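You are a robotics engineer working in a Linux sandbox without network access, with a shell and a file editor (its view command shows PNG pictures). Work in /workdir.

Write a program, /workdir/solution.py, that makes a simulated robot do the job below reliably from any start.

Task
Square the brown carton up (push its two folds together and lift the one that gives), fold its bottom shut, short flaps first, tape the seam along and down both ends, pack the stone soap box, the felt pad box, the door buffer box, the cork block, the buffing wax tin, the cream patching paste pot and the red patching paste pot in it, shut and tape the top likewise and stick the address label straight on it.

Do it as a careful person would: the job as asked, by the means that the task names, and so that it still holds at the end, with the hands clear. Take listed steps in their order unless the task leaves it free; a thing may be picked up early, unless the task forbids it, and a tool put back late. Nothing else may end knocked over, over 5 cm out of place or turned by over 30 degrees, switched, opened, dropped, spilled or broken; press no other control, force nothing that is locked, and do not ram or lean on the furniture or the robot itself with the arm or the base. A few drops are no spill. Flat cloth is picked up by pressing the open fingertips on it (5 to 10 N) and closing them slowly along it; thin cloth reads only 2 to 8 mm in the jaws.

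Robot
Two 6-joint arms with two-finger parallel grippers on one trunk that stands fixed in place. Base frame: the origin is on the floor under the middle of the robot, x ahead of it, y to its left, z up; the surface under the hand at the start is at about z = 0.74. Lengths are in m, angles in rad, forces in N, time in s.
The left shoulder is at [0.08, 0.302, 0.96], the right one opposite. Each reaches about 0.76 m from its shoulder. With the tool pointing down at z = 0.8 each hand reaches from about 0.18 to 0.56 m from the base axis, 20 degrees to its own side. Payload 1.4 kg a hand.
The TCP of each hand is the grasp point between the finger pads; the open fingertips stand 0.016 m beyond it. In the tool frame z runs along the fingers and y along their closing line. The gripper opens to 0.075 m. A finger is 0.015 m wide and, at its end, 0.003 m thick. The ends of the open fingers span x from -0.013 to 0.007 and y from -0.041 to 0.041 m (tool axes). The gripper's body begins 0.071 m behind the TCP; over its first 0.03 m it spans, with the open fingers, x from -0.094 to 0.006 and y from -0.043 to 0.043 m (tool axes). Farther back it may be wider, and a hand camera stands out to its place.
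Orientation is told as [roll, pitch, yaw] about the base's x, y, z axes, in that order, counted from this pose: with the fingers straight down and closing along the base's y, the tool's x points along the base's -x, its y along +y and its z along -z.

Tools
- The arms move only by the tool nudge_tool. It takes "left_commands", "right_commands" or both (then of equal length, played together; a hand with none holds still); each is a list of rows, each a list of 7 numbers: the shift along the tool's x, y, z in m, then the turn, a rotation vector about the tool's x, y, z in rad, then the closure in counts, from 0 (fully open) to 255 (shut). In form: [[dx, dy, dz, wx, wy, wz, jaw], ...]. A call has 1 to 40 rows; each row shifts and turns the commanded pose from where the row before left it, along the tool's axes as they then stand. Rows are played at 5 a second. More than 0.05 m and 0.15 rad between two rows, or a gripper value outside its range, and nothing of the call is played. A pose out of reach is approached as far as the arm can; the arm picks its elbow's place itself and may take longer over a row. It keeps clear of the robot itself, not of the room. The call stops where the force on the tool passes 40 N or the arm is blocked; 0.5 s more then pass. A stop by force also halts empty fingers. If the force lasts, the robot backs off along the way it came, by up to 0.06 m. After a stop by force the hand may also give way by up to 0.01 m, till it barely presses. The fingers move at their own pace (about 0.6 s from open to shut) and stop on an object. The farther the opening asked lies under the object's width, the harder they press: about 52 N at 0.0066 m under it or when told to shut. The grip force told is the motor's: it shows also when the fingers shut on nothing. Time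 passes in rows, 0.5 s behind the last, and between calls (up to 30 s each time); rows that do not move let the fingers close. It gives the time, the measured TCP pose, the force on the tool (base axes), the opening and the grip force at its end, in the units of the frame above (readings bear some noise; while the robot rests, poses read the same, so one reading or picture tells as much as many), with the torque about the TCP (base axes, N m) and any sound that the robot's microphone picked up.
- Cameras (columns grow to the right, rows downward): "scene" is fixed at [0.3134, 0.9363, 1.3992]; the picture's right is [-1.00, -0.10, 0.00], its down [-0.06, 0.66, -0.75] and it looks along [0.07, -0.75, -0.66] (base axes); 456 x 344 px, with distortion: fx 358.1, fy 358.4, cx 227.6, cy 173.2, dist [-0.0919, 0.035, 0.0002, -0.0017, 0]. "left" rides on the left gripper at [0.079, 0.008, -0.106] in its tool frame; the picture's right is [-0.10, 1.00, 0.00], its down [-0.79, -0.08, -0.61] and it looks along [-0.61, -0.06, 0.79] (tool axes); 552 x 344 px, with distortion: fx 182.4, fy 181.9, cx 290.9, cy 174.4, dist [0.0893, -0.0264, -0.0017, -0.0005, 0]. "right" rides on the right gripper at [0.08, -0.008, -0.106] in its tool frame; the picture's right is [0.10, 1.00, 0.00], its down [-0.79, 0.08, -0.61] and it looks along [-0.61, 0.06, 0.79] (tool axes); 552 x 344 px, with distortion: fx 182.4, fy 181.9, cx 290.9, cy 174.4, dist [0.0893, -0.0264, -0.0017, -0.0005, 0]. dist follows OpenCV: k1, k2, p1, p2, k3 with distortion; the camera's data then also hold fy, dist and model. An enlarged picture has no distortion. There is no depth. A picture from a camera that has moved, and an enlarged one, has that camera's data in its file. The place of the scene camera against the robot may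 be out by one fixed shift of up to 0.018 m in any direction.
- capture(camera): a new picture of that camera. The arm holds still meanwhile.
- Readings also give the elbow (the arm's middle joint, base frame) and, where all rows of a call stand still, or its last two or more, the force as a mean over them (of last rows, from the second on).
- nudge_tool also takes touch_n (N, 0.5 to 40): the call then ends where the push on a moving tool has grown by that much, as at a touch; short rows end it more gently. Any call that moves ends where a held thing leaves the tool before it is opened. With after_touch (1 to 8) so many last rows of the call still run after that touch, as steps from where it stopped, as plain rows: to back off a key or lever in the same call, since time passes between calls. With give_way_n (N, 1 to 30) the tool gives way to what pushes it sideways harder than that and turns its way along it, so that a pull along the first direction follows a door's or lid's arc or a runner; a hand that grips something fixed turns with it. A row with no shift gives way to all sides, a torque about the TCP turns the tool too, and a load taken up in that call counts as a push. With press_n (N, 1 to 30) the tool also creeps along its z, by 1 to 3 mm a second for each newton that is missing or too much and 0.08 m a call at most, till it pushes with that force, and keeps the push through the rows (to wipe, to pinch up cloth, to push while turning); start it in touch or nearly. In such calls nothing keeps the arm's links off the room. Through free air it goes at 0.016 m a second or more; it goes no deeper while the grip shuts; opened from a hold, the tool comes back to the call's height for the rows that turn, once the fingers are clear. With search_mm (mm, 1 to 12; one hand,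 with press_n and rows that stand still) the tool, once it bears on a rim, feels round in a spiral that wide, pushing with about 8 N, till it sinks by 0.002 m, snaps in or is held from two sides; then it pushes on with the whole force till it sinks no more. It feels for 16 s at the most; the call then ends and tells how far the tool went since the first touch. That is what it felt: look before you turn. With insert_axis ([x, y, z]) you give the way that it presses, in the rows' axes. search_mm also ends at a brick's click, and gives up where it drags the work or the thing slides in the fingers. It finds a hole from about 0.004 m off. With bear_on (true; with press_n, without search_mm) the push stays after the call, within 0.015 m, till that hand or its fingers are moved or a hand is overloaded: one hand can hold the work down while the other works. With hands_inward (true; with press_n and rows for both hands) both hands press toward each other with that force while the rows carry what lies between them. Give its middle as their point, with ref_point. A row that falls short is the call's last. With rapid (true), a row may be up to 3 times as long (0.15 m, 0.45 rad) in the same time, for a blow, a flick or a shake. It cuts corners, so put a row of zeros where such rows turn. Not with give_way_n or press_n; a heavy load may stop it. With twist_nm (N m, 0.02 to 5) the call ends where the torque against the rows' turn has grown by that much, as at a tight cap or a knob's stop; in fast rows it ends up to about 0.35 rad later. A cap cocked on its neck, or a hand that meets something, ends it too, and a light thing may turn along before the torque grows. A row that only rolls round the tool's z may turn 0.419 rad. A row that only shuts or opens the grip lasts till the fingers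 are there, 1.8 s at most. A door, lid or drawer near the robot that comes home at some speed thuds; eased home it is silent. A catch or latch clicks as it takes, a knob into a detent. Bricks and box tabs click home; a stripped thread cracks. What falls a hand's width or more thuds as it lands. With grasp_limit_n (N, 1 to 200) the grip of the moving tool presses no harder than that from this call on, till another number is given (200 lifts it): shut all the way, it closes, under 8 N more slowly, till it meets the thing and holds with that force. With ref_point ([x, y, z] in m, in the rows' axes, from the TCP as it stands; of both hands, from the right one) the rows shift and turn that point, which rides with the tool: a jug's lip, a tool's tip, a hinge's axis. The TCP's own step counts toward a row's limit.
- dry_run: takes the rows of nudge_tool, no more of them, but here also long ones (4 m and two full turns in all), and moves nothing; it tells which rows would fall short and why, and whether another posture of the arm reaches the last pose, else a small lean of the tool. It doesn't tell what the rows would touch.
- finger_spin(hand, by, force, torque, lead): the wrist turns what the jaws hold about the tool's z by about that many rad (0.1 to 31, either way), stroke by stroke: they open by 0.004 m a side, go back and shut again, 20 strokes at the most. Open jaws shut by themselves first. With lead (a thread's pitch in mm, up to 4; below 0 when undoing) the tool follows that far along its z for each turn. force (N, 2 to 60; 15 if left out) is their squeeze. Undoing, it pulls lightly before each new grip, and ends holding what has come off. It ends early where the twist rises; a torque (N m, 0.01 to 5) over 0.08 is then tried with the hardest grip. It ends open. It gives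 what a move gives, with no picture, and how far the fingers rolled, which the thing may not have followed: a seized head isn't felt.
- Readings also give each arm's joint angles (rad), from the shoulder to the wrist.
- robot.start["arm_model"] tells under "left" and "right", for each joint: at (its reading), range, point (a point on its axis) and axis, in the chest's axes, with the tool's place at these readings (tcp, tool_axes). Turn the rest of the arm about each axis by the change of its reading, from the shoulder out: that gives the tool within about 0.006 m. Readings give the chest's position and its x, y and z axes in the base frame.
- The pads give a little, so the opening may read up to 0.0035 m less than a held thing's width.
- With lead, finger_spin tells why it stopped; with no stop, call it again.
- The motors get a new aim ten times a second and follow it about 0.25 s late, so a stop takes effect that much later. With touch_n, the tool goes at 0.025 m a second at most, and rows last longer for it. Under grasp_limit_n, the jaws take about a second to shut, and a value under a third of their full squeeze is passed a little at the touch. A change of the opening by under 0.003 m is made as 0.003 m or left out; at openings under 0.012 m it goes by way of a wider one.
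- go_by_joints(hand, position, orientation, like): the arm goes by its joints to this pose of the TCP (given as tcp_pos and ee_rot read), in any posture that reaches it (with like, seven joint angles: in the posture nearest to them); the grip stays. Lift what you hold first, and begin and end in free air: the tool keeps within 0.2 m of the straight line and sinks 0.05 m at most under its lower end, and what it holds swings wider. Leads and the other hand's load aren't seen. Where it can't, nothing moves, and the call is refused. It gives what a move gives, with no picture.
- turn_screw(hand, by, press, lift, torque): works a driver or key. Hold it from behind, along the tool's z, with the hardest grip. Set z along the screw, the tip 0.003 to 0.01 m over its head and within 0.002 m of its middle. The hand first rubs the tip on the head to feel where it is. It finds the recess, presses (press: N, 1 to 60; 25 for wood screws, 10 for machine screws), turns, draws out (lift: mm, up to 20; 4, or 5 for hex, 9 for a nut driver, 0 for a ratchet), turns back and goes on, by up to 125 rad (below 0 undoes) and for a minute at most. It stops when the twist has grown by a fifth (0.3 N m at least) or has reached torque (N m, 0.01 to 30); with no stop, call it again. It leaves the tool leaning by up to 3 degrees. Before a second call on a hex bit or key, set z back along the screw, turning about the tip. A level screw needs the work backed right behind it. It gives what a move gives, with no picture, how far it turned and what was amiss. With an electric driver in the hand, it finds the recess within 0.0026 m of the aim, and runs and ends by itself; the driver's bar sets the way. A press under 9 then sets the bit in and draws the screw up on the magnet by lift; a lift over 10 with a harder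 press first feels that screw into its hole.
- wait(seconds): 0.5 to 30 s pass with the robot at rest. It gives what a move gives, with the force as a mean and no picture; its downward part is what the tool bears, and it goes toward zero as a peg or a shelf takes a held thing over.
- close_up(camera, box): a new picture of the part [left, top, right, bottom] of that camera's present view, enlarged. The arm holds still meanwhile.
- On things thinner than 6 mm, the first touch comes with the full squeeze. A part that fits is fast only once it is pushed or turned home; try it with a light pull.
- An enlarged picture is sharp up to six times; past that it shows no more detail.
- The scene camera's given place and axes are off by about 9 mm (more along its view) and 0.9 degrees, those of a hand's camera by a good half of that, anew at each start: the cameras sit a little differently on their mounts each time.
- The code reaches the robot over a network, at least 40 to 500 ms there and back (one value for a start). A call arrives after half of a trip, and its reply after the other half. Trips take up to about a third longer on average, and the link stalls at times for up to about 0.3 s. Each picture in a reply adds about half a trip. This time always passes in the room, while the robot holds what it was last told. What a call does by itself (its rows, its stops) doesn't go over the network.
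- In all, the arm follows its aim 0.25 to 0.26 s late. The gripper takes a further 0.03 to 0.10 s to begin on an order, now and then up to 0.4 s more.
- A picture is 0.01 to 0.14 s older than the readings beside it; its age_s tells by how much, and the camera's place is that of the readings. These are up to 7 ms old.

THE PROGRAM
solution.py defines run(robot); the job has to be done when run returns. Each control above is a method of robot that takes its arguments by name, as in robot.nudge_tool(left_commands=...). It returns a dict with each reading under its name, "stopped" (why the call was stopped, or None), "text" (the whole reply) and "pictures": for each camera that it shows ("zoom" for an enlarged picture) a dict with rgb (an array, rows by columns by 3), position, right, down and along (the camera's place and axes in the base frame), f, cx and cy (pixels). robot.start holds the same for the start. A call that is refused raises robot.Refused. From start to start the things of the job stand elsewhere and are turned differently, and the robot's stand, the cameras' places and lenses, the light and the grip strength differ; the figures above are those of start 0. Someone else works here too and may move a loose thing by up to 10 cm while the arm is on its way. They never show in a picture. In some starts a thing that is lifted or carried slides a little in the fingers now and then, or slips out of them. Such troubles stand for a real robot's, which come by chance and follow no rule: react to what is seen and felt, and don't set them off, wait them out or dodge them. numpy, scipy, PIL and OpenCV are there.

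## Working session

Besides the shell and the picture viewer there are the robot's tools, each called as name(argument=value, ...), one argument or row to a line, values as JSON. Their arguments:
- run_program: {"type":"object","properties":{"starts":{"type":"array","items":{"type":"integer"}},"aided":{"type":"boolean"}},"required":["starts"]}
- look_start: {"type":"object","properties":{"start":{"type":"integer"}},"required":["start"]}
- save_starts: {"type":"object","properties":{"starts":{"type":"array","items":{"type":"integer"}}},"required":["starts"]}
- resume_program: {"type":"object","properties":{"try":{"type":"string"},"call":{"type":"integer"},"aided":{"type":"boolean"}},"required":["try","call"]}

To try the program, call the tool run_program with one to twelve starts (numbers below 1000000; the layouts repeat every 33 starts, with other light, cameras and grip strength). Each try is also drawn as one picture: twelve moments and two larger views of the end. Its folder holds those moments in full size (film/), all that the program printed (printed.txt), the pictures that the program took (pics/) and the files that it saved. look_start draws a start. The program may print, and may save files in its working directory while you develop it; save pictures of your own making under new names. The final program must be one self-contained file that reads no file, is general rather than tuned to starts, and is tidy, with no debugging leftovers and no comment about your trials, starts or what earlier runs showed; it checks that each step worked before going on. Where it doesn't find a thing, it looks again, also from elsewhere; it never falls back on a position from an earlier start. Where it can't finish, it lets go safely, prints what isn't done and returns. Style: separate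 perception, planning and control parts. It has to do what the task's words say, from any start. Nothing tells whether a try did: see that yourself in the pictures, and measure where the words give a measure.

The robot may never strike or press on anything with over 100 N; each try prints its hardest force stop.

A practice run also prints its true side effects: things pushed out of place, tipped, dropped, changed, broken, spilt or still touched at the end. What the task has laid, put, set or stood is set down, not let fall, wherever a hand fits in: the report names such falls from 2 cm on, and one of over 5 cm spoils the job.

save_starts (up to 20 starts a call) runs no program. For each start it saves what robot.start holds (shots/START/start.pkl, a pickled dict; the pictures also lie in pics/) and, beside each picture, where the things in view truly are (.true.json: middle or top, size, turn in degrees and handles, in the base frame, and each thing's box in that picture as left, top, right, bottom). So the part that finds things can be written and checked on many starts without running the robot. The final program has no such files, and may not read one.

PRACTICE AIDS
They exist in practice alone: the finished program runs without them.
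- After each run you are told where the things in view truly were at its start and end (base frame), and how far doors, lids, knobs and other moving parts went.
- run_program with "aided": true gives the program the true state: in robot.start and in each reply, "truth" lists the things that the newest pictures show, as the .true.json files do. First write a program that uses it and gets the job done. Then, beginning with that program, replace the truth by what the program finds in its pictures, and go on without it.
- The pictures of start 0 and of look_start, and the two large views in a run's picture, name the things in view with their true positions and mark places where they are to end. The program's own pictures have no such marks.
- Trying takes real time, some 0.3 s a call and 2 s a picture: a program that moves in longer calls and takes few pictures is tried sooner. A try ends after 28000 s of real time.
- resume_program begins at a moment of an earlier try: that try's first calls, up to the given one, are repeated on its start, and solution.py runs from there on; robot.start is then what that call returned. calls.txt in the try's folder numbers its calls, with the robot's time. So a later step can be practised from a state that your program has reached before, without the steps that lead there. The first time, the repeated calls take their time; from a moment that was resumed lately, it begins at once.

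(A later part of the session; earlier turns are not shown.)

View /workdir/tmp/m.png

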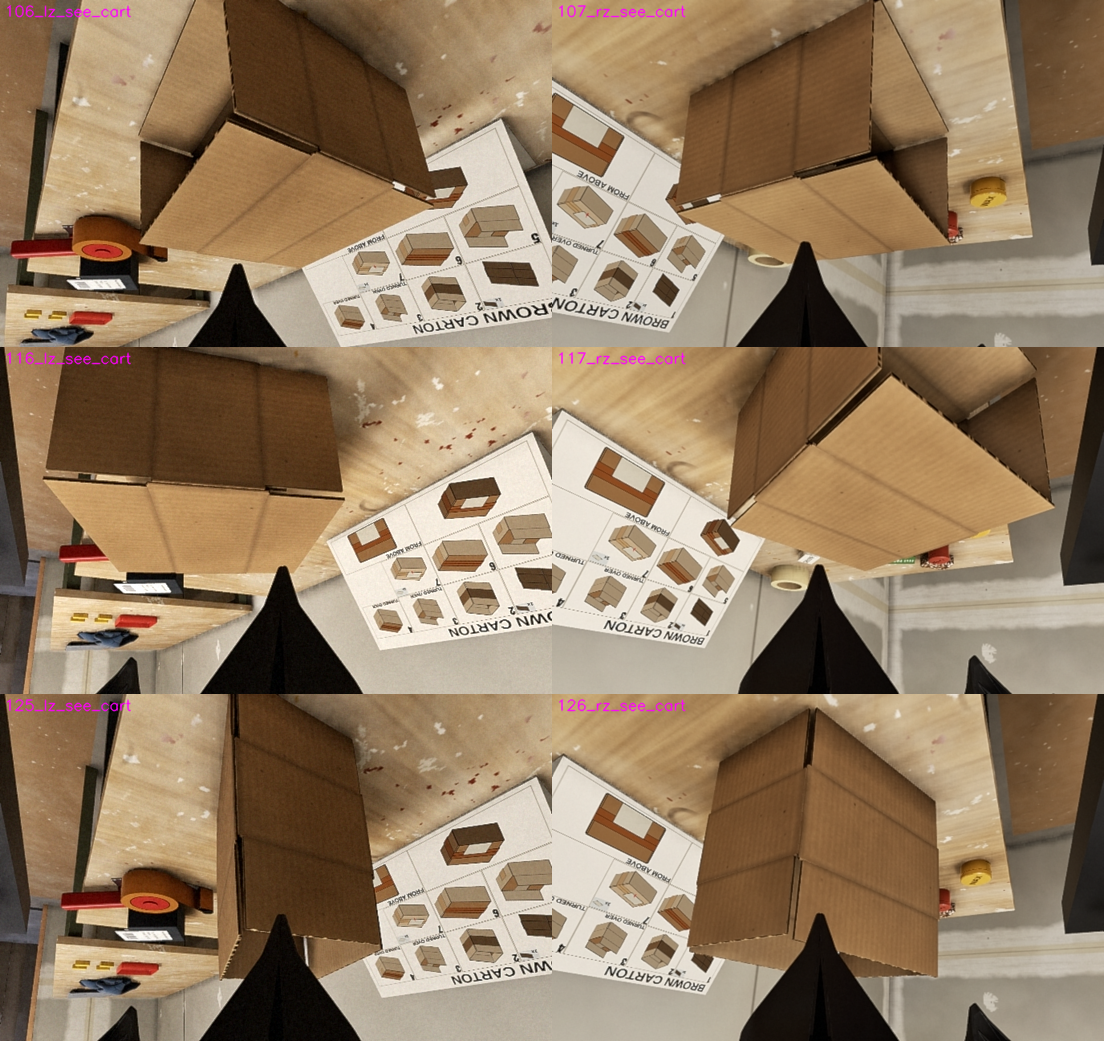

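```bash
cd /workdir; cat src/60_job.py
```

```text
# ======================================================================================================================
# The job
# ======================================================================================================================

class Hold:
    """What a hand holds, balls that cover it, and how it was taken: its place, the hand's pose and its opening."""

    def __init__(self, thing, hull, place, pose, opening):
        self.thing, self.hull, self.place, self.pose, self.opening = thing, hull, place, pose, opening


class Hands:
    """The single moves of the job. Each raises Stopped where the robot is halted."""

    def __init__(self, rig):
        self.rig = rig
        self.blocks = {}      # what stands on the bench
        self.held = {}        # the Hold of each hand that has one
        self.fold_rise = 0.0  # how much higher than reckoned the fingertip has to be to catch the flat carton's fold

    def travel(self, hand, pose, opening=None):
        """A path through free air to this pose, round the things on the bench."""
        path = self.rig.path(hand)
        hull = hand_hull(max(path.opening, opening or 0, self.rig.width(hand)))
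        if hand in self.held:
            hull = np.vstack([hull, self.held[hand].hull])
        for via in clear_way(hand, path.pose, pose, hull, [TRUNK, *self.blocks.values()]):
            path.swing(via, opening=opening, push=ZERO)
        return path

    def go(self, opening=None, **poses):
        """Through free air to these poses, starting anew where the way is cut short."""
        for tries_left in (2, 1, 0):
            try:
                return self.rig.play(*[self.travel(hand, pose, opening) for hand, pose in poses.items()])
            except Stopped as stop:
                if isinstance(stop, Dropped) or not tries_left:
                    raise

    def emptied(self, hand):
        self.rig.arms[hand].carried, self.rig.arms[hand].push_point = [], TIP
        return self.held.pop(hand, None)

    def set_down(self, hand, pose):
        """Set what a hand holds down with the hand at this pose, and let go of it."""
        rig = self.rig
        self.go(**{hand: hover(hand, pose)})
        rig.settle(hand, tolerance=0.003)
        rig.play(rig.path(hand).line(pose, step=0.008))
        opening = self.emptied(hand).opening
        rig.play(rig.path(hand).hold(2).hold(3, opening=opening).line(hover(hand, hover(hand, pose)), step=0.02))

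    def back_off(self):
        """After a stop: ease all pushes, let go of the carton, and draw the hands back from it."""
        rig = self.rig
        for hand in HANDS:
            path = rig.path(hand)
            pinching = hand not in self.held and path.opening < rig.width(hand) - 0.001
            path.hold(3, push=ZERO, opening=0.04 if pinching else None)
            if path.pose[0][2] < 1.0:
                path.line(within_reach(hand, shifted(backed(path.pose, 0.03), Z * 0.03)), step=0.012)
            try:
                rig.play(path, grasp_limit_n=FULL_GRIP)
            except Stopped:
                continue

    def drag_flat(self, start, end):
        rig = self.rig
        paths = []
        for hand in HANDS:
            way = drag_way(hand, start, end)
            path = rig.path(hand).line(shifted(way[0], Z * 0.012)).line(way[0], rows=2).hold(2, push=-Z * 5)
            for pose in way[1:]:
                path.line(pose, rows=1 + int(norm(end.centre - start.centre) / 0.1))
            paths.append(path.hold().hold(push=ZERO).by(Z * 0.06))
        rig.play(*paths)

    def to_left_fold(self, flat, lean=35):
        """The left hand's path that stands its fingertips on the bench there, as a stop."""
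        stop = fold_stop(flat, lean)
        return self.travel('left', shifted(stop, Z * 0.04), 0).line(stop, rows=4).hold(2, push=-Z * 3)

    def push_folds(self, flat):
        """Push the folds together and lift the right one half way. Returns its poses by angle, or None if it didn't give.

        A fingertip that is too high rides over the fold, and one that is too low only meets the wall under it."""
        rig = self.rig
        beside = shifted(fold_way(flat, -FOLD_HEIGHT)(2), -flat.left * 0.014)

        def span():
            return norm(rig.tip('left') - rig.tip('right'))

        rig.play(self.to_left_fold(flat),
                 self.travel('right', shifted(beside, Z * 0.04), FOLD_OPENING).line(beside, rows=4).hold(2, push=-Z * 5))
        at_fold = fold_way(flat.moved(0.012), np.clip(rig.miss('right')[2], -0.006, 0.004) + 0.0017 + self.fold_rise)
        rig.play(rig.path('right').hold(push=ZERO).line(shifted(at_fold(2), -flat.left * 0.024), rows=2)
                 .by(flat.left * 0.004, rows=2))
        rig.settle('right', tolerance=0.001)
        rig.play(rig.path('right').line(shifted(at_fold(2), flat.left * 0.014), rows=8))
        rig.play(rig.path('left').hold(3, push=-Z * 2 - flat.left * 7),
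                 rig.path('right').line(at_fold(2), rows=3, push=flat.left * 7))
        flat_span, gave = span(), False
        if rig.miss('right') @ flat.left < 0.009:
            left, right = rig.path('left'), rig.path('right')
            for angle, squeeze in ((2, 14), (2, 21), (3, 28), (4, 30), (6, 30), (8, 28), (10, 24), (12, 20), (14, 17),
                                   (17, 14), (21, 11), (25, 9), (30, 8), (35, 7), (40, 7), (45, 7)):
                left.hold(push=-Z * 2 - flat.left * squeeze)
                right.through([at_fold(angle)], push=flat.left * squeeze - Z * np.interp(angle, [10, 40], [0, 2]))
            rig.play(left, right)
            gave = 0.014 < flat_span - span() < 0.04
        if gave:
            return at_fold
        self.fold_rise += 0.0009 if span() > 2 * FLAT_HALF - 0.035 else -0.0013
        rig.play(rig.path('left').hold(8, push=ZERO).by(flat.left * 0.01 + Z * 0.04),
                 rig.path('right').line(shifted(at_fold(4), -flat.left * 0.005), rows=8, push=ZERO).by(-flat.left * 0.02)
                 .by(Z * 0.04))
        return None

    def take_folds(self, start, flat, angle):
        """Push a tube whose end walls have sprung back to that angle to the flat carton's place, and raise them again."""
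        rig = self.rig
        rig.play(self.to_left_fold(start, np.interp(angle, [30, 70], [12, 35]))
                 .line(fold_stop(flat), step=0.008, turn=0.06, rows=3, push=-(Z + flat.left) * 2))
        flat = flat.moved(rig.miss('left') @ flat.left)
        at_fold = fold_way(flat.moved(0.012), -0.006)
        beside = shifted(at_fold(angle), -flat.left * 0.015)
        rig.play(rig.path('left').line(fold_stop(flat), rows=2, push=-Z * 3), self.travel('right', shifted(beside, Z * 0.04), FOLD_OPENING))
        rig.settle('right')
        rig.play(rig.path('right').line(beside, rows=5).hold(3, push=-Z * 2).line(at_fold(angle), rows=5, push=(flat.left - Z) * 2))
        self.raise_walls(flat, at_fold, angle, angle)

    def raise_walls(self, flat, at_fold, first, rest=0):
        """Go on from the first angle until the walls stand; take the left hand away and hold them past square to set the creases."""
        rig = self.rig
        left, right = rig.path('left'), rig.path('right')
        for angle in np.linspace(first, 92, int((92 - first) / 5) + 2)[1:]:
            squeeze = max(2, np.interp(angle, [10, 21, 30, 45, 60, 90], [20, 11, 8, 6, 4, 2.5]) * min(1, (angle - rest) / 20))
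            left.hold(push=-Z * 2 - flat.left * squeeze)
            right.through([at_fold(angle)], push=flat.left * squeeze - Z * np.interp(angle, [40, 75, 90], [2, 5.5, 9]))
        rig.play(left, right)
        rig.play(rig.path('left').by(flat.left * 0.015 + Z * 0.01, rows=3, push=ZERO).by(flat.left * 0.06 + Z * 0.14))
        rig.play(rig.path('right').through([at_fold(angle) for angle in np.linspace(96, OVERBEND, 10)], push=-Z * 4))
        rig.wait(15)
        right = rig.path('right').through([at_fold(angle) for angle in np.linspace(OVERBEND, 100, 8)], push=-Z * 2)
        rig.play(right.hold(2, push=ZERO).by(Z * 0.03 - flat.left * 0.02, step=0.012))

    def clamp(self, steps):
        """Take the carton by its end walls between the fingertips of both hands, and move it through the steps."""
        rig = self.rig
        ways = clamp_ways(steps)
        outward = {hand: steps[0][0].left * SIDE[hand] for hand in HANDS}
        self.go(0, **{hand: within_reach(hand, shifted(ways[hand][0], outward[hand] * 0.03 + Z * 0.05)) for hand in HANDS})
        rig.play(*[rig.path(hand).line(shifted(ways[hand][0], outward[hand] * 0.015)) for hand in HANDS])
        rig.settle(*HANDS)
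        rig.play(*[rig.path(hand).line(ways[hand][0], rows=3).hold(4, push=-outward[hand] * SQUEEZE) for hand in HANDS])
        paths = {hand: rig.path(hand) for hand in HANDS}
        for left, right in zip(ways['left'][1:], ways['right'][1:]):
            inward = unit(right[0] + right[1] @ TIP - left[0] - left[1] @ TIP) * SQUEEZE
            paths['left'].through([left], push=inward)
            paths['right'].through([right], push=-inward)
        for hand, path in paths.items():
            path.hold(2).hold(3, push=ZERO).by(steps[-1][0].left * SIDE[hand] * 0.018, rows=3)
            path.line(within_reach(hand, shifted(path.pose, Z * 0.06 + steps[-1][0].left * SIDE[hand] * 0.007)))
        rig.play(*paths.values())

    def fold_pair(self, carton, short, peak, seconds):
        """Both hands bend two opposite flaps together, so that their pushes cancel, and hold them to set the creases.

        Of long flaps that rest unevenly, only the one that is behind is bent."""
        rig = self.rig
        rests = [carton.angles[name] for name in (SHORT_FLAPS if short else LONG_FLAPS)]
        flaps = {hand: Flap(hand, carton.place, RIM[carton.end], short, min(rests) if peak > 0 else max(rests), peak) for hand in HANDS}
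        if not short and np.ptp(rests) > 12:
            behind, ahead = (HANDS[i] for i in np.argsort(rests))
            flaps[ahead] = Brace(ahead, carton.place, RIM[carton.end], flaps[behind])
        first = {hand: shifted(flap.touch(0)[0], flap.outward * flap.sense * 0.018) for hand, flap in flaps.items()}
        self.go(0, **{hand: shifted(first[hand], Z * 0.045) for hand in HANDS})
        rig.play(*[rig.path(hand).line(first[hand]) for hand in HANDS])
        rig.settle(*HANDS)
        rig.play(*[rig.path(hand).line(flaps[hand].touch(0)[0], rows=3) for hand in HANDS])
        self.bend(flaps, 28 if short else 15, 6 if peak > 120 else 10)
        rig.wait(seconds)
        back = np.linspace(0, 70 if peak > 120 else 45, 10)[1:]
        rig.play(*[self.along(hand, flap, np.maximum(flap.aimed - back, 0), np.linspace(0.6, 0, 9) ** 2).by(Z * 0.06)
                   for hand, flap in flaps.items()])

    def along(self, hand, flap, turns, shares):
        """The hand's path with its flap through these turns, with these shares of the push that bends it."""
        path = self.rig.path(hand)
        for turn, share in zip(turns, shares):
            pose, push = flap.touch(turn)
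            path.through([pose], push=push * share)
        return path

    def bend(self, flaps, lead, slack):
        """Turn flaps to their peak, never aiming more than lead ahead of the slower one.

        The arms are much softer than the creases are even, so each push is adjusted to how far its flap has come."""
        last = min(flap.full_turn for flap in flaps.values())
        aimed, target, progress = 0, 20, []
        for _ in range(20):
            turns = np.linspace(aimed, target, int(abs(target - aimed) / 5) + 2)[1:]
            self.rig.play(*[self.along(hand, flap, turns, np.ones(len(turns))) for hand, flap in flaps.items()])
            aimed, reached = target, {}
            for hand, flap in flaps.items():
                flap.aimed = aimed
                reached[hand] = flap.turn_at(self.rig.tip(hand))
            behind = min(reached.values())
            progress.append(behind)
            if (aimed == last and behind > last - slack) or (len(progress) > 5 and behind < progress[-6] + 3):
                return
            for hand, flap in flaps.items():
                flap.effort = np.clip(flap.effort + 0.012 * (aimed - reached[hand]), 0.5, 1.7)
            target = np.clip(behind + (15 if behind < 45 else lead), aimed, last)

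    def tug(self, way):
        rig = self.rig
        self.go(0, left=way[0])
        rig.settle('left')
        path = rig.path('left').line(way[1], rows=4).hold(4, push=-Z * 5).line(way[2], step=0.006)
        rig.play(path.hold(2).hold(3, push=ZERO).by(Z * 0.04, rows=3))

    def lift_good(self, grasp, found):
        """From just over it. Returns whether the good is in the hand."""
        rig = self.rig
        pose = shifted(grasp.taking(found.place), -Z * found.rise)
        rig.play(rig.path('left').line(hover('left', pose), step=0.012).line(pose, step=0.012))
        rig.settle('left', tolerance=0.003)
        rig.play(rig.path('left').hold(6, opening=0), grasp_limit_n=30)
        if abs(rig.width('left') - grasp.span) > 0.007:
            rig.play(rig.path('left').hold(3, opening=OPEN).line(hover('left', pose), step=0.012))
            return False
        self.held['left'] = Hold(grasp.good, grasp.hull(), found.place, pose, min(OPEN, grasp.span + 0.02))
        rig.arms['left'].carried = [(Z * GOOD_WEIGHT, TIP)]
        rig.play(rig.path('left').line(hover('left', hover('left', pose)), rows=5))
        return True

    def put_in(self, grasp, carton):
        rig = self.rig
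        way = SLOTS[grasp.good].way(carton, grasp)
        self.go(left=way[0])
        rig.play(rig.path('left').line(way[1], step=0.02))
        rig.settle('left')
        path = rig.path('left')
        for pose in way[2:]:
            path.line(pose, step=0.01, turn=0.06)
        rig.play(path.hold(2))
        self.emptied('left')
        path = rig.path('left').hold(3, opening=grasp.span + 0.009).line(backed(way[-1], 0.02), rows=3)
        for pose in way[-3::-1]:
            path.line(pose, step=0.02)
        rig.play(path)

    def lift_gun(self, gun, to_work):
        """From over it. Returns whether the gun is in the hand."""
        rig = self.rig
        pose = handle_pose(gun, to_work)
        rig.play(rig.path('right').line(shifted(pose, Z * 0.045)))
        rig.settle('right')
        rig.play(rig.path('right').line(pose, step=0.015).hold(3, opening=0), grasp_limit_n=FULL_GRIP)
        if abs(rig.width('right') - 0.022) > 0.005:
            rig.play(rig.path('right').hold(3, opening=GUN_OPENING).by(Z * 0.09))
            return False
        self.held['right'] = Hold('gun', gun_hull(to_work), gun, pose, GUN_OPENING)
        rig.arms['right'].carried = [(Z * GUN_WEIGHT, on_gun(-0.01, 0, to_work))]
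        rig.play(rig.path('right').by(Z * 0.04, rows=5))
        return True

    def run_tape(self, carton, top):
        """With the gun in hand: up the right wall, along the seam and down the left wall.

        The tape only sticks where the roller bears on it, so the left hand holds the flaps down and the carton still."""
        rig = self.rig
        end = HALF_LENGTH + CARD / 2 + ROLLER
        rig.arms['right'].push_point = on_gun(*ROLLER_AT)

        def roll(*stations):
            """Through stations (along, height over the top, tilt, push along, push down). Returns where the roller is."""
            path = rig.path('right')
            for along, height, tilt, push, down in stations:
                path.line(roller_pose(carton, along, top + height, tilt), step=0.008, turn=0.06,
                          push=carton.left * push - Z * down)
            rig.play(path)
            position, axes = rig.pose('right')
            roller = position + axes @ on_gun(*ROLLER_AT)
            return (roller - carton.centre) @ carton.left, roller[2] - top

        self.go(right=roller_pose(carton, -0.2, top + 0.035, 5))
        rig.play(self.travel('left', seam_pose(carton, 0.07, top + 0.07), 0.05),
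                 self.travel('right', roller_pose(carton, -end - 0.03, top - TAIL, 0)))
        rig.settle(*HANDS)
        rig.play(rig.path('left').line(seam_pose(carton, 0.07, top + 0.04)).line(seam_pose(carton, 0.07, top), rows=8, push=-Z * 14))
        wall, _ = roll((-end, -TAIL, 0, 0, 0), (-end, -TAIL, 0, 3, 0), (-end, -TAIL, 0, 6, 0))
        wall, _ = roll((wall, -0.014, 0, 6, 0), (wall, -0.008, 0, 3, 0), (wall, -0.004, 0, 0.5, 0))
        _, level = roll((wall, 0.014, 0, 0, 0), (wall + 0.02, 0.015, 0, 0, 0), (wall + 0.02, ROLLER, 0, 0, 4),
                        (wall + 0.022, ROLLER, 0, 0.5, 8))
        _, level = roll((wall + 0.05, level, 0, 1, 9), (-0.03, level, 0, 1, 10))
        steady = steady_pose(carton, top)
        rig.play(rig.path('left').hold(3, push=ZERO).line(backed(rig.arms['left'].goal, 0.04), opening=0)
                 .swing(shifted(steady, Z * 0.04)).line(steady, rows=4).hold(5, push=-Z * 20))
        wall, tilt = wall + 2 * end, wall_tilt(carton, top)
        _, level = roll((0.03, level, -18, 0.5, 9), (wall - 0.04, level, FAR_TILT, 0.5, 8))
        roll((wall - 0.024, level, FAR_TILT, 0, 7))
        roll((wall - 0.024, level, FAR_TILT, 0, 2), (wall - 0.024, level, FAR_TILT, 0, 0), (wall, level, tilt, 0, 0),
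             (wall + 0.002, level - 0.02, tilt, 0, 1))
        wall, _ = roll((wall, level - 0.02, tilt, -3, 1), (wall, level - 0.02, tilt, -6, 1))
        roll((wall, level - ROLLER - TAIL, tilt, -6, 1))
        roll((wall, level - ROLLER - TAIL, tilt, -2, 0), (wall + 0.01, level - ROLLER - TAIL, tilt, 0, 0))
        rig.play(rig.path('right').line(roller_pose(carton, wall + 0.01, top + 0.05, -15), step=0.015)
                 .line(roller_pose(carton, 0, top + 0.08, 0)))
        rig.play(rig.path('left').hold(3, push=ZERO).by(Z * 0.03).line(backed(shifted(steady, Z * 0.03), 0.06)),
                 rig.path('right').line(roller_pose(carton, -0.15, top + 0.09, 5)))

    def peel_label(self, label, way):
        rig = self.rig
        self.go(LABEL_OPENING, right=way[0])
        rig.settle('right')
        rig.play(rig.path('right').line(way[1], step=0.01))
        rig.settle('right')
        rig.play(rig.path('right').hold(6, opening=0), grasp_limit_n=20)
        self.held['right'] = Hold('label', np.array([[0, 0, 0.06, 0.04], [0, 0, 0.1, 0.04]]), label, way[1], LABEL_OPENING)
        rig.play(rig.path('right').line(way[2], rows=6).line(way[3], rows=8).line(way[4], rows=8))

    def press_label(self, carton, *alongs):
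        """The left hand's fingertips press the label on at one place after another, and stay at the last."""
        path = self.rig.path('left')
        for along in alongs:
            if path.push.any():
                path.hold(2, push=ZERO).by(Z * 0.008, rows=2)
            path.line(rub_pose(carton, along, 0.008, 20), rows=2).line(rub_pose(carton, along, 0, 20), rows=2).hold(3, push=-Z * 8)
        self.rig.play(path)

    def lay_label(self, carton, way):
        """The right hand lays the label down; the left one presses it on and holds it while the right one lets go."""
        rig = self.rig
        rig.play(self.travel('right', way[0]), self.travel('left', rub_pose(carton, 0.11, 0.08, 20), LABEL_OPENING))
        rig.settle(*HANDS)
        try:
            rig.play(rig.path('right').line(way[1], rows=5).through(way[2:]))
            self.press_label(carton, 0.045, 0.022, 0, 0.02)
        finally:
            self.emptied('right')
            path = rig.path('right').hold(3, opening=0.014).by(Z * 0.005, rows=2).by(Z * 0.004 - carton.left * 0.04, rows=8)
            rig.play(path.line(within_reach('right', shifted(path.pose, (Z - carton.left) * 0.05))), grasp_limit_n=FULL_GRIP)

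    def rub_label(self, carton):
        rig = self.rig
        self.go(LABEL_OPENING, left=rub_pose(carton, 0.02, 0.025, 20), right=ASIDE['right'])
        self.press_label(carton, -0.012, -0.03, -0.048)
        path = rig.path('left').hold(2, push=ZERO).by(Z * 0.008, rows=2)
        path.line(rub_pose(carton, -0.052, 0.008, 55)).by(-Z * 0.008, rows=2).hold(2, push=-Z * 7)
        rig.play(path.line(rub_pose(carton, 0.052, 0, 55), step=0.005).hold(2, push=ZERO).by(Z * 0.06))
```

```bash
cd /workdir; sed -n 1,235p src/50_planning.py
```

```text
# ======================================================================================================================
# Planning
# ======================================================================================================================

# Postures for the first look round, (x, y, z, pitch, roll, spin) for the left and the right hand.
SURVEY = [
    ((0.36, 0.33, 0.98, 20, 0, 0), (0.36, -0.33, 0.98, 20, 0, 0)),
    ((0.42, 0.13, 0.89, 21, 7, 61), (0.35, -0.28, 0.93, 34, -7, 105)),
    ((0.35, 0.47, 1.0, 26, -8, 129), (0.36, -0.09, 0.9, 26, 3, 117)),
    ((0.44, 0.36, 0.93, 51, -18, 70), (0.45, -0.05, 0.89, 9, -5, 138)),
    ((0.43, 0.44, 0.97, 1, 23, -1), (0.47, 0.01, 0.99, 27, 23, 94)),
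    ((0.35, 0.35, 0.96, 11, 42, -56), (0.41, -0.04, 0.92, 14, 30, 107)),
    ((0.49, 0.49, 1.02, 24, -3, -75), (0.52, 0.0, 0.9, 22, 2, 129)),
    ((0.33, 0.33, 0.95, 16, -25, -84), (0.33, -0.04, 0.95, 37, -5, 110)),
    ((0.4, -0.04, 0.98, 13, -23, 16), (0.37, -0.49, 0.99, 15, 9, 33)),
    ((0.33, 0.08, 0.99, 44, 14, -100), (0.42, -0.38, 1.02, 18, 26, -83)),
    ((0.38, 0.09, 0.93, 8, -23, -123), (0.43, -0.47, 0.92, 27, 24, -132)),
    ((0.48, -0.1, 0.99, 18, -36, -143), (0.39, -0.43, 0.92, 44, 12, -124)),
    ((0.53, 0.17, 1.0, 24, 0, 0), (0.53, -0.2, 1.0, 24, 0, 0)),
    ((0.52, 0.45, 1.0, 25, 0, 0), (0.51, -0.47, 1.0, 25, 0, 0)),
]
LOOKOUTS = [{hand: (np.array([x, y * SIDE[hand], z]), facing(-yaw * SIDE[hand], pitch)) for hand in HANDS}    # facing the carton
            for x, y, z, yaw, pitch in ((0.29, 0.2, 1.03, 52, 38), (0.37, 0.27, 1.03, 72, 40), (0.28, 0.13, 1.1, 35, 30))]
REST = LOOKOUTS[0]
ASIDE = {hand: (np.array([0.36, 0.33 * SIDE[hand], 1.03]), facing(0, 35)) for hand in HANDS}
SEARCH_POINTS = (0.45, 0.42), (0.66, 0.45), (0.66, 0.12), (0.42, 0.08), (0.3, 0.4), (0.5, -0.15)      # for the left hand
PAD, HOLD_DEPTH = np.array([-0.003, 0, 0.006]), 0.009      # the middle of the fingers' hold, and how far under a good's top
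FOLD_OPENING, GUN_OPENING, LABEL_OPENING = 0.022, 0.065, 0.04
FOLD_HEIGHT = CARD + END_WALL * sind(2)
OVERBEND, SQUEEZE = 138, 8
LABEL_ACROSS = -0.032             # the label's middle from the seam
FAR_TILT = -49                    # the gun's tilt at the end of the seam

# For a quarter turn of the carton, by its open end and whether it lies: where the fingertips hold it so that it comes to
# hang the right way up, as (far, up) from its place before the turn and after it.
ROLLS = {('bottom', True): ((-0.039, 0.072), (-0.006, 0.165)), ('bottom', False): ((-0.057, 0.108), (-0.018, 0.135)),
         ('top', True): ((-0.041, 0.07), (-0.008, 0.095))}


class Stations:
    """Where the carton stands for each step: in reach of both arms, between the bench's edge and the leaflet."""

    def __init__(self, bench, front):
        edge = bench.centre[0]
        out, back = np.clip(edge - 0.3, 0, 0.03), np.clip(0.61 - front, 0, 0.03)
        self.flat = Place((0.46 - back, -0.015), 0)
        self.fold = Place((0.42 + out, 0), 14)
        self.tape = {end: Place((0.445 + out / 3 - back / 3, -0.03), yaw) for end, yaw in (('bottom', 49), ('top', 46))}
        self.pack = Place((0.425 + out, 0.03), 25)
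        self.lying = self.pack.moved(0, 0.025)
        self.labels = [Place((0.44 + out / 3, 0.07), yaw) for yaw in (5, -15)]
        self.room = Block(Place((0.45, 0.005), 0), 0.24, 0.3, RIM['top'] + FLAP)
        spots = [at_height((x, y), BENCH) for x in np.arange(0.36, 0.62, 0.02) for y in np.arange(0.26, 0.64, 0.02)]
        self.spots = sorted((spot for spot in spots if bench.inside(spot) > 0.05), key=lambda spot: norm(spot[:2] - (0.42, 0.36)))


def ease(hand, pose):
    """How far a pose is from the arm's limits, or its camera from the robot and the bench; under zero it can't be had."""
    camera = pose[0] + pose[1] @ CAMERA_CUBE
    room = min(TRUNK.distances(camera) - 0.03, SHOULDERS[hand].distances(camera) - 0.03, camera[2] - BENCH - 0.022)
    return min(reach_margin(hand, pose), 10 * room)


def easiest(hand, ways, enough=0.15):
    """The first of these ways (lists of poses) that the arm follows with ease, or else the one it follows best."""
    best, most = None, -np.inf
    for way in ways:
        margin = min(ease(hand, pose) for pose in way)
        if margin > most:
            best, most = way, margin
        if margin > enough:
            break
    return best


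def clearances(hand, pose, hull, blocks):
    """How far the arm is from the bench and from each block."""
    middles, radii = arm_balls(hand, pose, hull)
    return np.array([(middles[:, 2] - BENCH - radii).min()] + [(block.distances(middles) - radii).min() for block in blocks])


def homeward(hand, point):
    return unit(at_height(shoulder_of(hand) - point, 0))


def within_reach(hand, pose):
    """This pose or, where the arm can't take it, one that is turned a little or drawn toward the shoulder."""
    position, axes = pose
    for _ in range(50):
        q = solve_arm(hand, (position, axes))[0]
        reached, axes = chain(hand, np.clip(q, LIMITS[:, 0] + 0.12, LIMITS[:, 1] - 0.12))[2]
        if q[2] < LEAST_BEND + 0.07:
            position = position + homeward(hand, position) * 0.005
        elif norm(reached - position) < 0.002:
            break
    return reached, axes


def clear_way(hand, start, goal, hull, blocks):
    """Poses to swing through, the goal last, so that the arm and what it holds pass the blocks."""
    wanted = np.minimum(0.02, np.minimum(clearances(hand, start, hull, blocks), clearances(hand, goal, hull, blocks))) - 0.003
    inward = homeward(hand, (start[0] + goal[0]) / 2)
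    detours = [Z * up + inward * back + cross(Z, inward) * side for up in (0, 0.04, 0.08, 0.13, 0.2, 0.27)
               for back in (0, 0.05, 0.11) for side in (0, 0.08, -0.08)]
    best, most = None, -np.inf
    for detour in sorted(detours, key=norm):
        lifted = [within_reach(hand, shifted(end, detour)) for end in (start, goal)]
        for way in ([lifted[0], goal], [lifted[1], goal], [*lifted, goal]) if detour.any() else ([goal],):
            room = np.inf
            for pose in (pose for a, b in zip([start] + way, way) for pose in swing_poses(hand, a, b, 0.025, 0.135)):
                room = min(room, (clearances(hand, pose, hull, blocks) - wanted).min())
                if room <= most:
                    break
            if room > most:
                best, most = way, room
            if most >= 0:
                return best
    return best


def backed(pose, by):
    return pose[0] - pose[1][:, 2] * by, pose[1]


def drag_way(hand, start, end):
    """Shut fingertips on the flat carton, from one place of it to another."""
    along = 0.135 if hand == 'left' else -0.095
    places = [start.toward(end, part) for part in np.linspace(0, 1, 8)]
    return easiest(hand, ([with_point(place.at(along, 0, FLAT_TOP), facing(place.yaw, pitch, -roll * SIDE[hand]))
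                           for place in places] for pitch in (0, -10, 10, 20, 30) for roll in (15, 25)))


def fold_stop(flat, lean=35):
    """The left hand's shut fingertips on the bench, just beside the left fold."""
    return with_point(flat.at(FLAT_HALF + 0.008, 0, BENCH), facing(flat.yaw, 0, -lean), TIP + Y * 0.003)


def fold_way(flat, rise):
    """The right hand's pose for each angle of the end walls: one fingertip at the right fold, one over the top."""
    def pose(angle, pitch):
        fold = flat.at(END_WALL * (1 - cosd(angle)) - FLAT_HALF, 0, BENCH + CARD + END_WALL * sind(angle) + rise)
        axes = facing(flat.yaw, np.interp(angle, [30, 100], [0, pitch]), np.interp(angle, [20, 70], [28, 19]))
        return with_point(fold - Z * np.interp(angle, [2, 30], [0, 0.002]), axes, TIP - Y * FOLD_OPENING / 2)

    pitches = (0, 10, 20, 30, 40)
    margins = [min(reach_margin('right', pose(angle, pitch)) for angle in (60, 90, 120, 145)) for pitch in pitches]
    pitch = pitches[int(np.argmax(np.minimum(margins, 0.2)))]
    return lambda angle: pose(angle, pitch)


def clamp_ways(steps):
    """Both hands' ways to carry the carton clamped by its end walls; each step is a place and a height between them.

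    Only a corner of each hand's shut fingertips touches, so that the carton swings freely on them."""
    def pose(hand, place, height, pitch, lean, spin):
        inward, ahead = -SIDE[hand] * place.left, place.far * cosd(pitch) + Z * sind(pitch)
        axes = pointing(place.far * sind(pitch) - Z * cosd(pitch) + inward * tand(lean), inward * tand(spin) - ahead)
        point = place.at(SIDE[hand] * (HALF_LENGTH + CARD / 2 + FINGER_END[1]), 0, BENCH + height)
        return with_point(point, axes, TIP + X * FINGER_END[0])

    def way(hand, *slant):
        return easiest(hand, ([pose(hand, *step, pitch, *slant) for step in steps] for pitch in (15, 25, 5, 35, -5, 45, 55, 62)), 0.2)

    return {hand: easiest(hand, (way(hand, *slant) for slant in ((28, 18), (28, 12), (24, 10), (20, 7))), 0.01) for hand in HANDS}


def carry_steps(start, first, end, last, top):
    """Up from the first height to the top one, across, and down to the last."""
    across = 2 + int(max(norm(end.centre - start.centre) / 0.012, abs(wrap(end.yaw - start.yaw)) / 4))
    return ([(start, height) for height in np.arange(first, top, 0.008)] +
            [(start.toward(end, part), top) for part in np.linspace(0, 1, across)] +
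            [(end, height) for height in (top, top, *np.arange(top, last - 0.002, -0.005))])


def slide_steps(carton, end):
    """Bottom up, the carton hangs by its walls' upper edges. Top up, it is held low and the arms only ease its weight."""
    height = RIM[carton.end] - BENCH - (0.017 if carton.end == 'bottom' else 0.04)
    return carry_steps(carton.place, height, end, height, height + 0.02)


def roll_steps(carton, end):
    (far, first), (far_after, last) = ROLLS[carton.end, carton.lying]
    return carry_steps(carton.place.moved(0, far), first, end.moved(0, far_after), last, np.hypot(first, last) + 0.02)


class Flap:
    """How one hand's shut fingertips turn a flap, inward (sense 1) or outward, from the angle that it rests at to a peak.

    The left hand takes the left short flap and the far long one. Each hand reaches in from its own side with its camera
    outward: that way it fits between the long flaps."""

    def __init__(self, hand, carton, rim, short, rest, peak):
        self.short, self.rest, self.sense, self.full_turn = short, rest, np.sign(peak - rest), abs(peak - rest)
        self.aimed, self.effort = 0.0, 1.0
        self.end, self.aside = carton.left * SIDE[hand], carton.far
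        if short:
            self.outward, self.hinge = self.end, carton.at(HALF_LENGTH * SIDE[hand], 0.02, rim - SHORT_DROP)
        else:
            self.outward, self.hinge = carton.far * SIDE[hand], carton.at(0, HALF_WIDTH * SIDE[hand], rim)
            if hand == 'right':
                self.end, self.aside = -carton.far, -carton.left

    def touch(self, turn):
        """The hand's pose on the flap turned that far, and the push that usually bends it on from there."""
        angle = self.rest + self.sense * turn
        lean, skew = (np.interp(angle, [90, 150], [38, 24]), 18) if self.short else (57, -12)
        axes = pointing(-Z - self.end * tand(lean) + self.aside * tand(skew), self.end)
        up, out = Z * cosd(angle) - self.outward * sind(angle), self.outward * cosd(angle) + Z * sind(angle)
        again = self.rest * self.sense > 15                  # a crease that has been bent that way before is springy for longer
        radius = np.interp(angle, [30, 150], [0.06, 0.054]) if self.short else 0.055 if again else 0.06
        point, face, lever = self.hinge + up * radius, out * self.sense, radius
        if self.sense * angle < 0 and self.sense > 0:
            point, face, lever = self.hinge + up * FLAP - Z * (FLAP - radius), self.outward, radius * cosd(angle / 2)
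        elif self.sense < 0:
            point = point + face * (FLAP - radius) * tand(max(0, lean + angle))
        corner = np.clip(-0.02 * face @ axes, -FINGER_END, FINGER_END)
        shares = ([0, 38], [0, 0.9]) if again else ([0, 10, 22, 35, 70, 150], [0, 0.7, 1, 1, 0.82, 0.66])
        moment = np.interp(turn, *shares) * (0.29 if self.short else 0.45)
        slant = 0 if self.short else np.interp(angle, [20, 50], [0, 0.15])      # keeps the fingertips from sliding to the hinge
        return with_point(point + face * CARD / 2, axes, TIP + corner), (up * slant - face) * moment / lever * self.effort

    def turn_at(self, tip):
        """How far the flap is turned, from where the fingertips have got to."""
        position, axes = self.touch(self.aimed)[0]
        there, meant = (np.degrees(np.arctan2((self.hinge - point) @ self.outward, point[2] - self.hinge[2]))
                        for point in (tip, position + axes @ TIP))
        return self.aimed + self.sense * wrap(there - meant)


class Brace(Flap):
    """While one long flap is turned alone, the other hand pushes back on the opposite wall, lest the carton slide."""

    def __init__(self, hand, carton, rim, flap):
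        super().__init__(hand, carton, rim, False, 0, flap.full_turn)
        self.flap = flap
```

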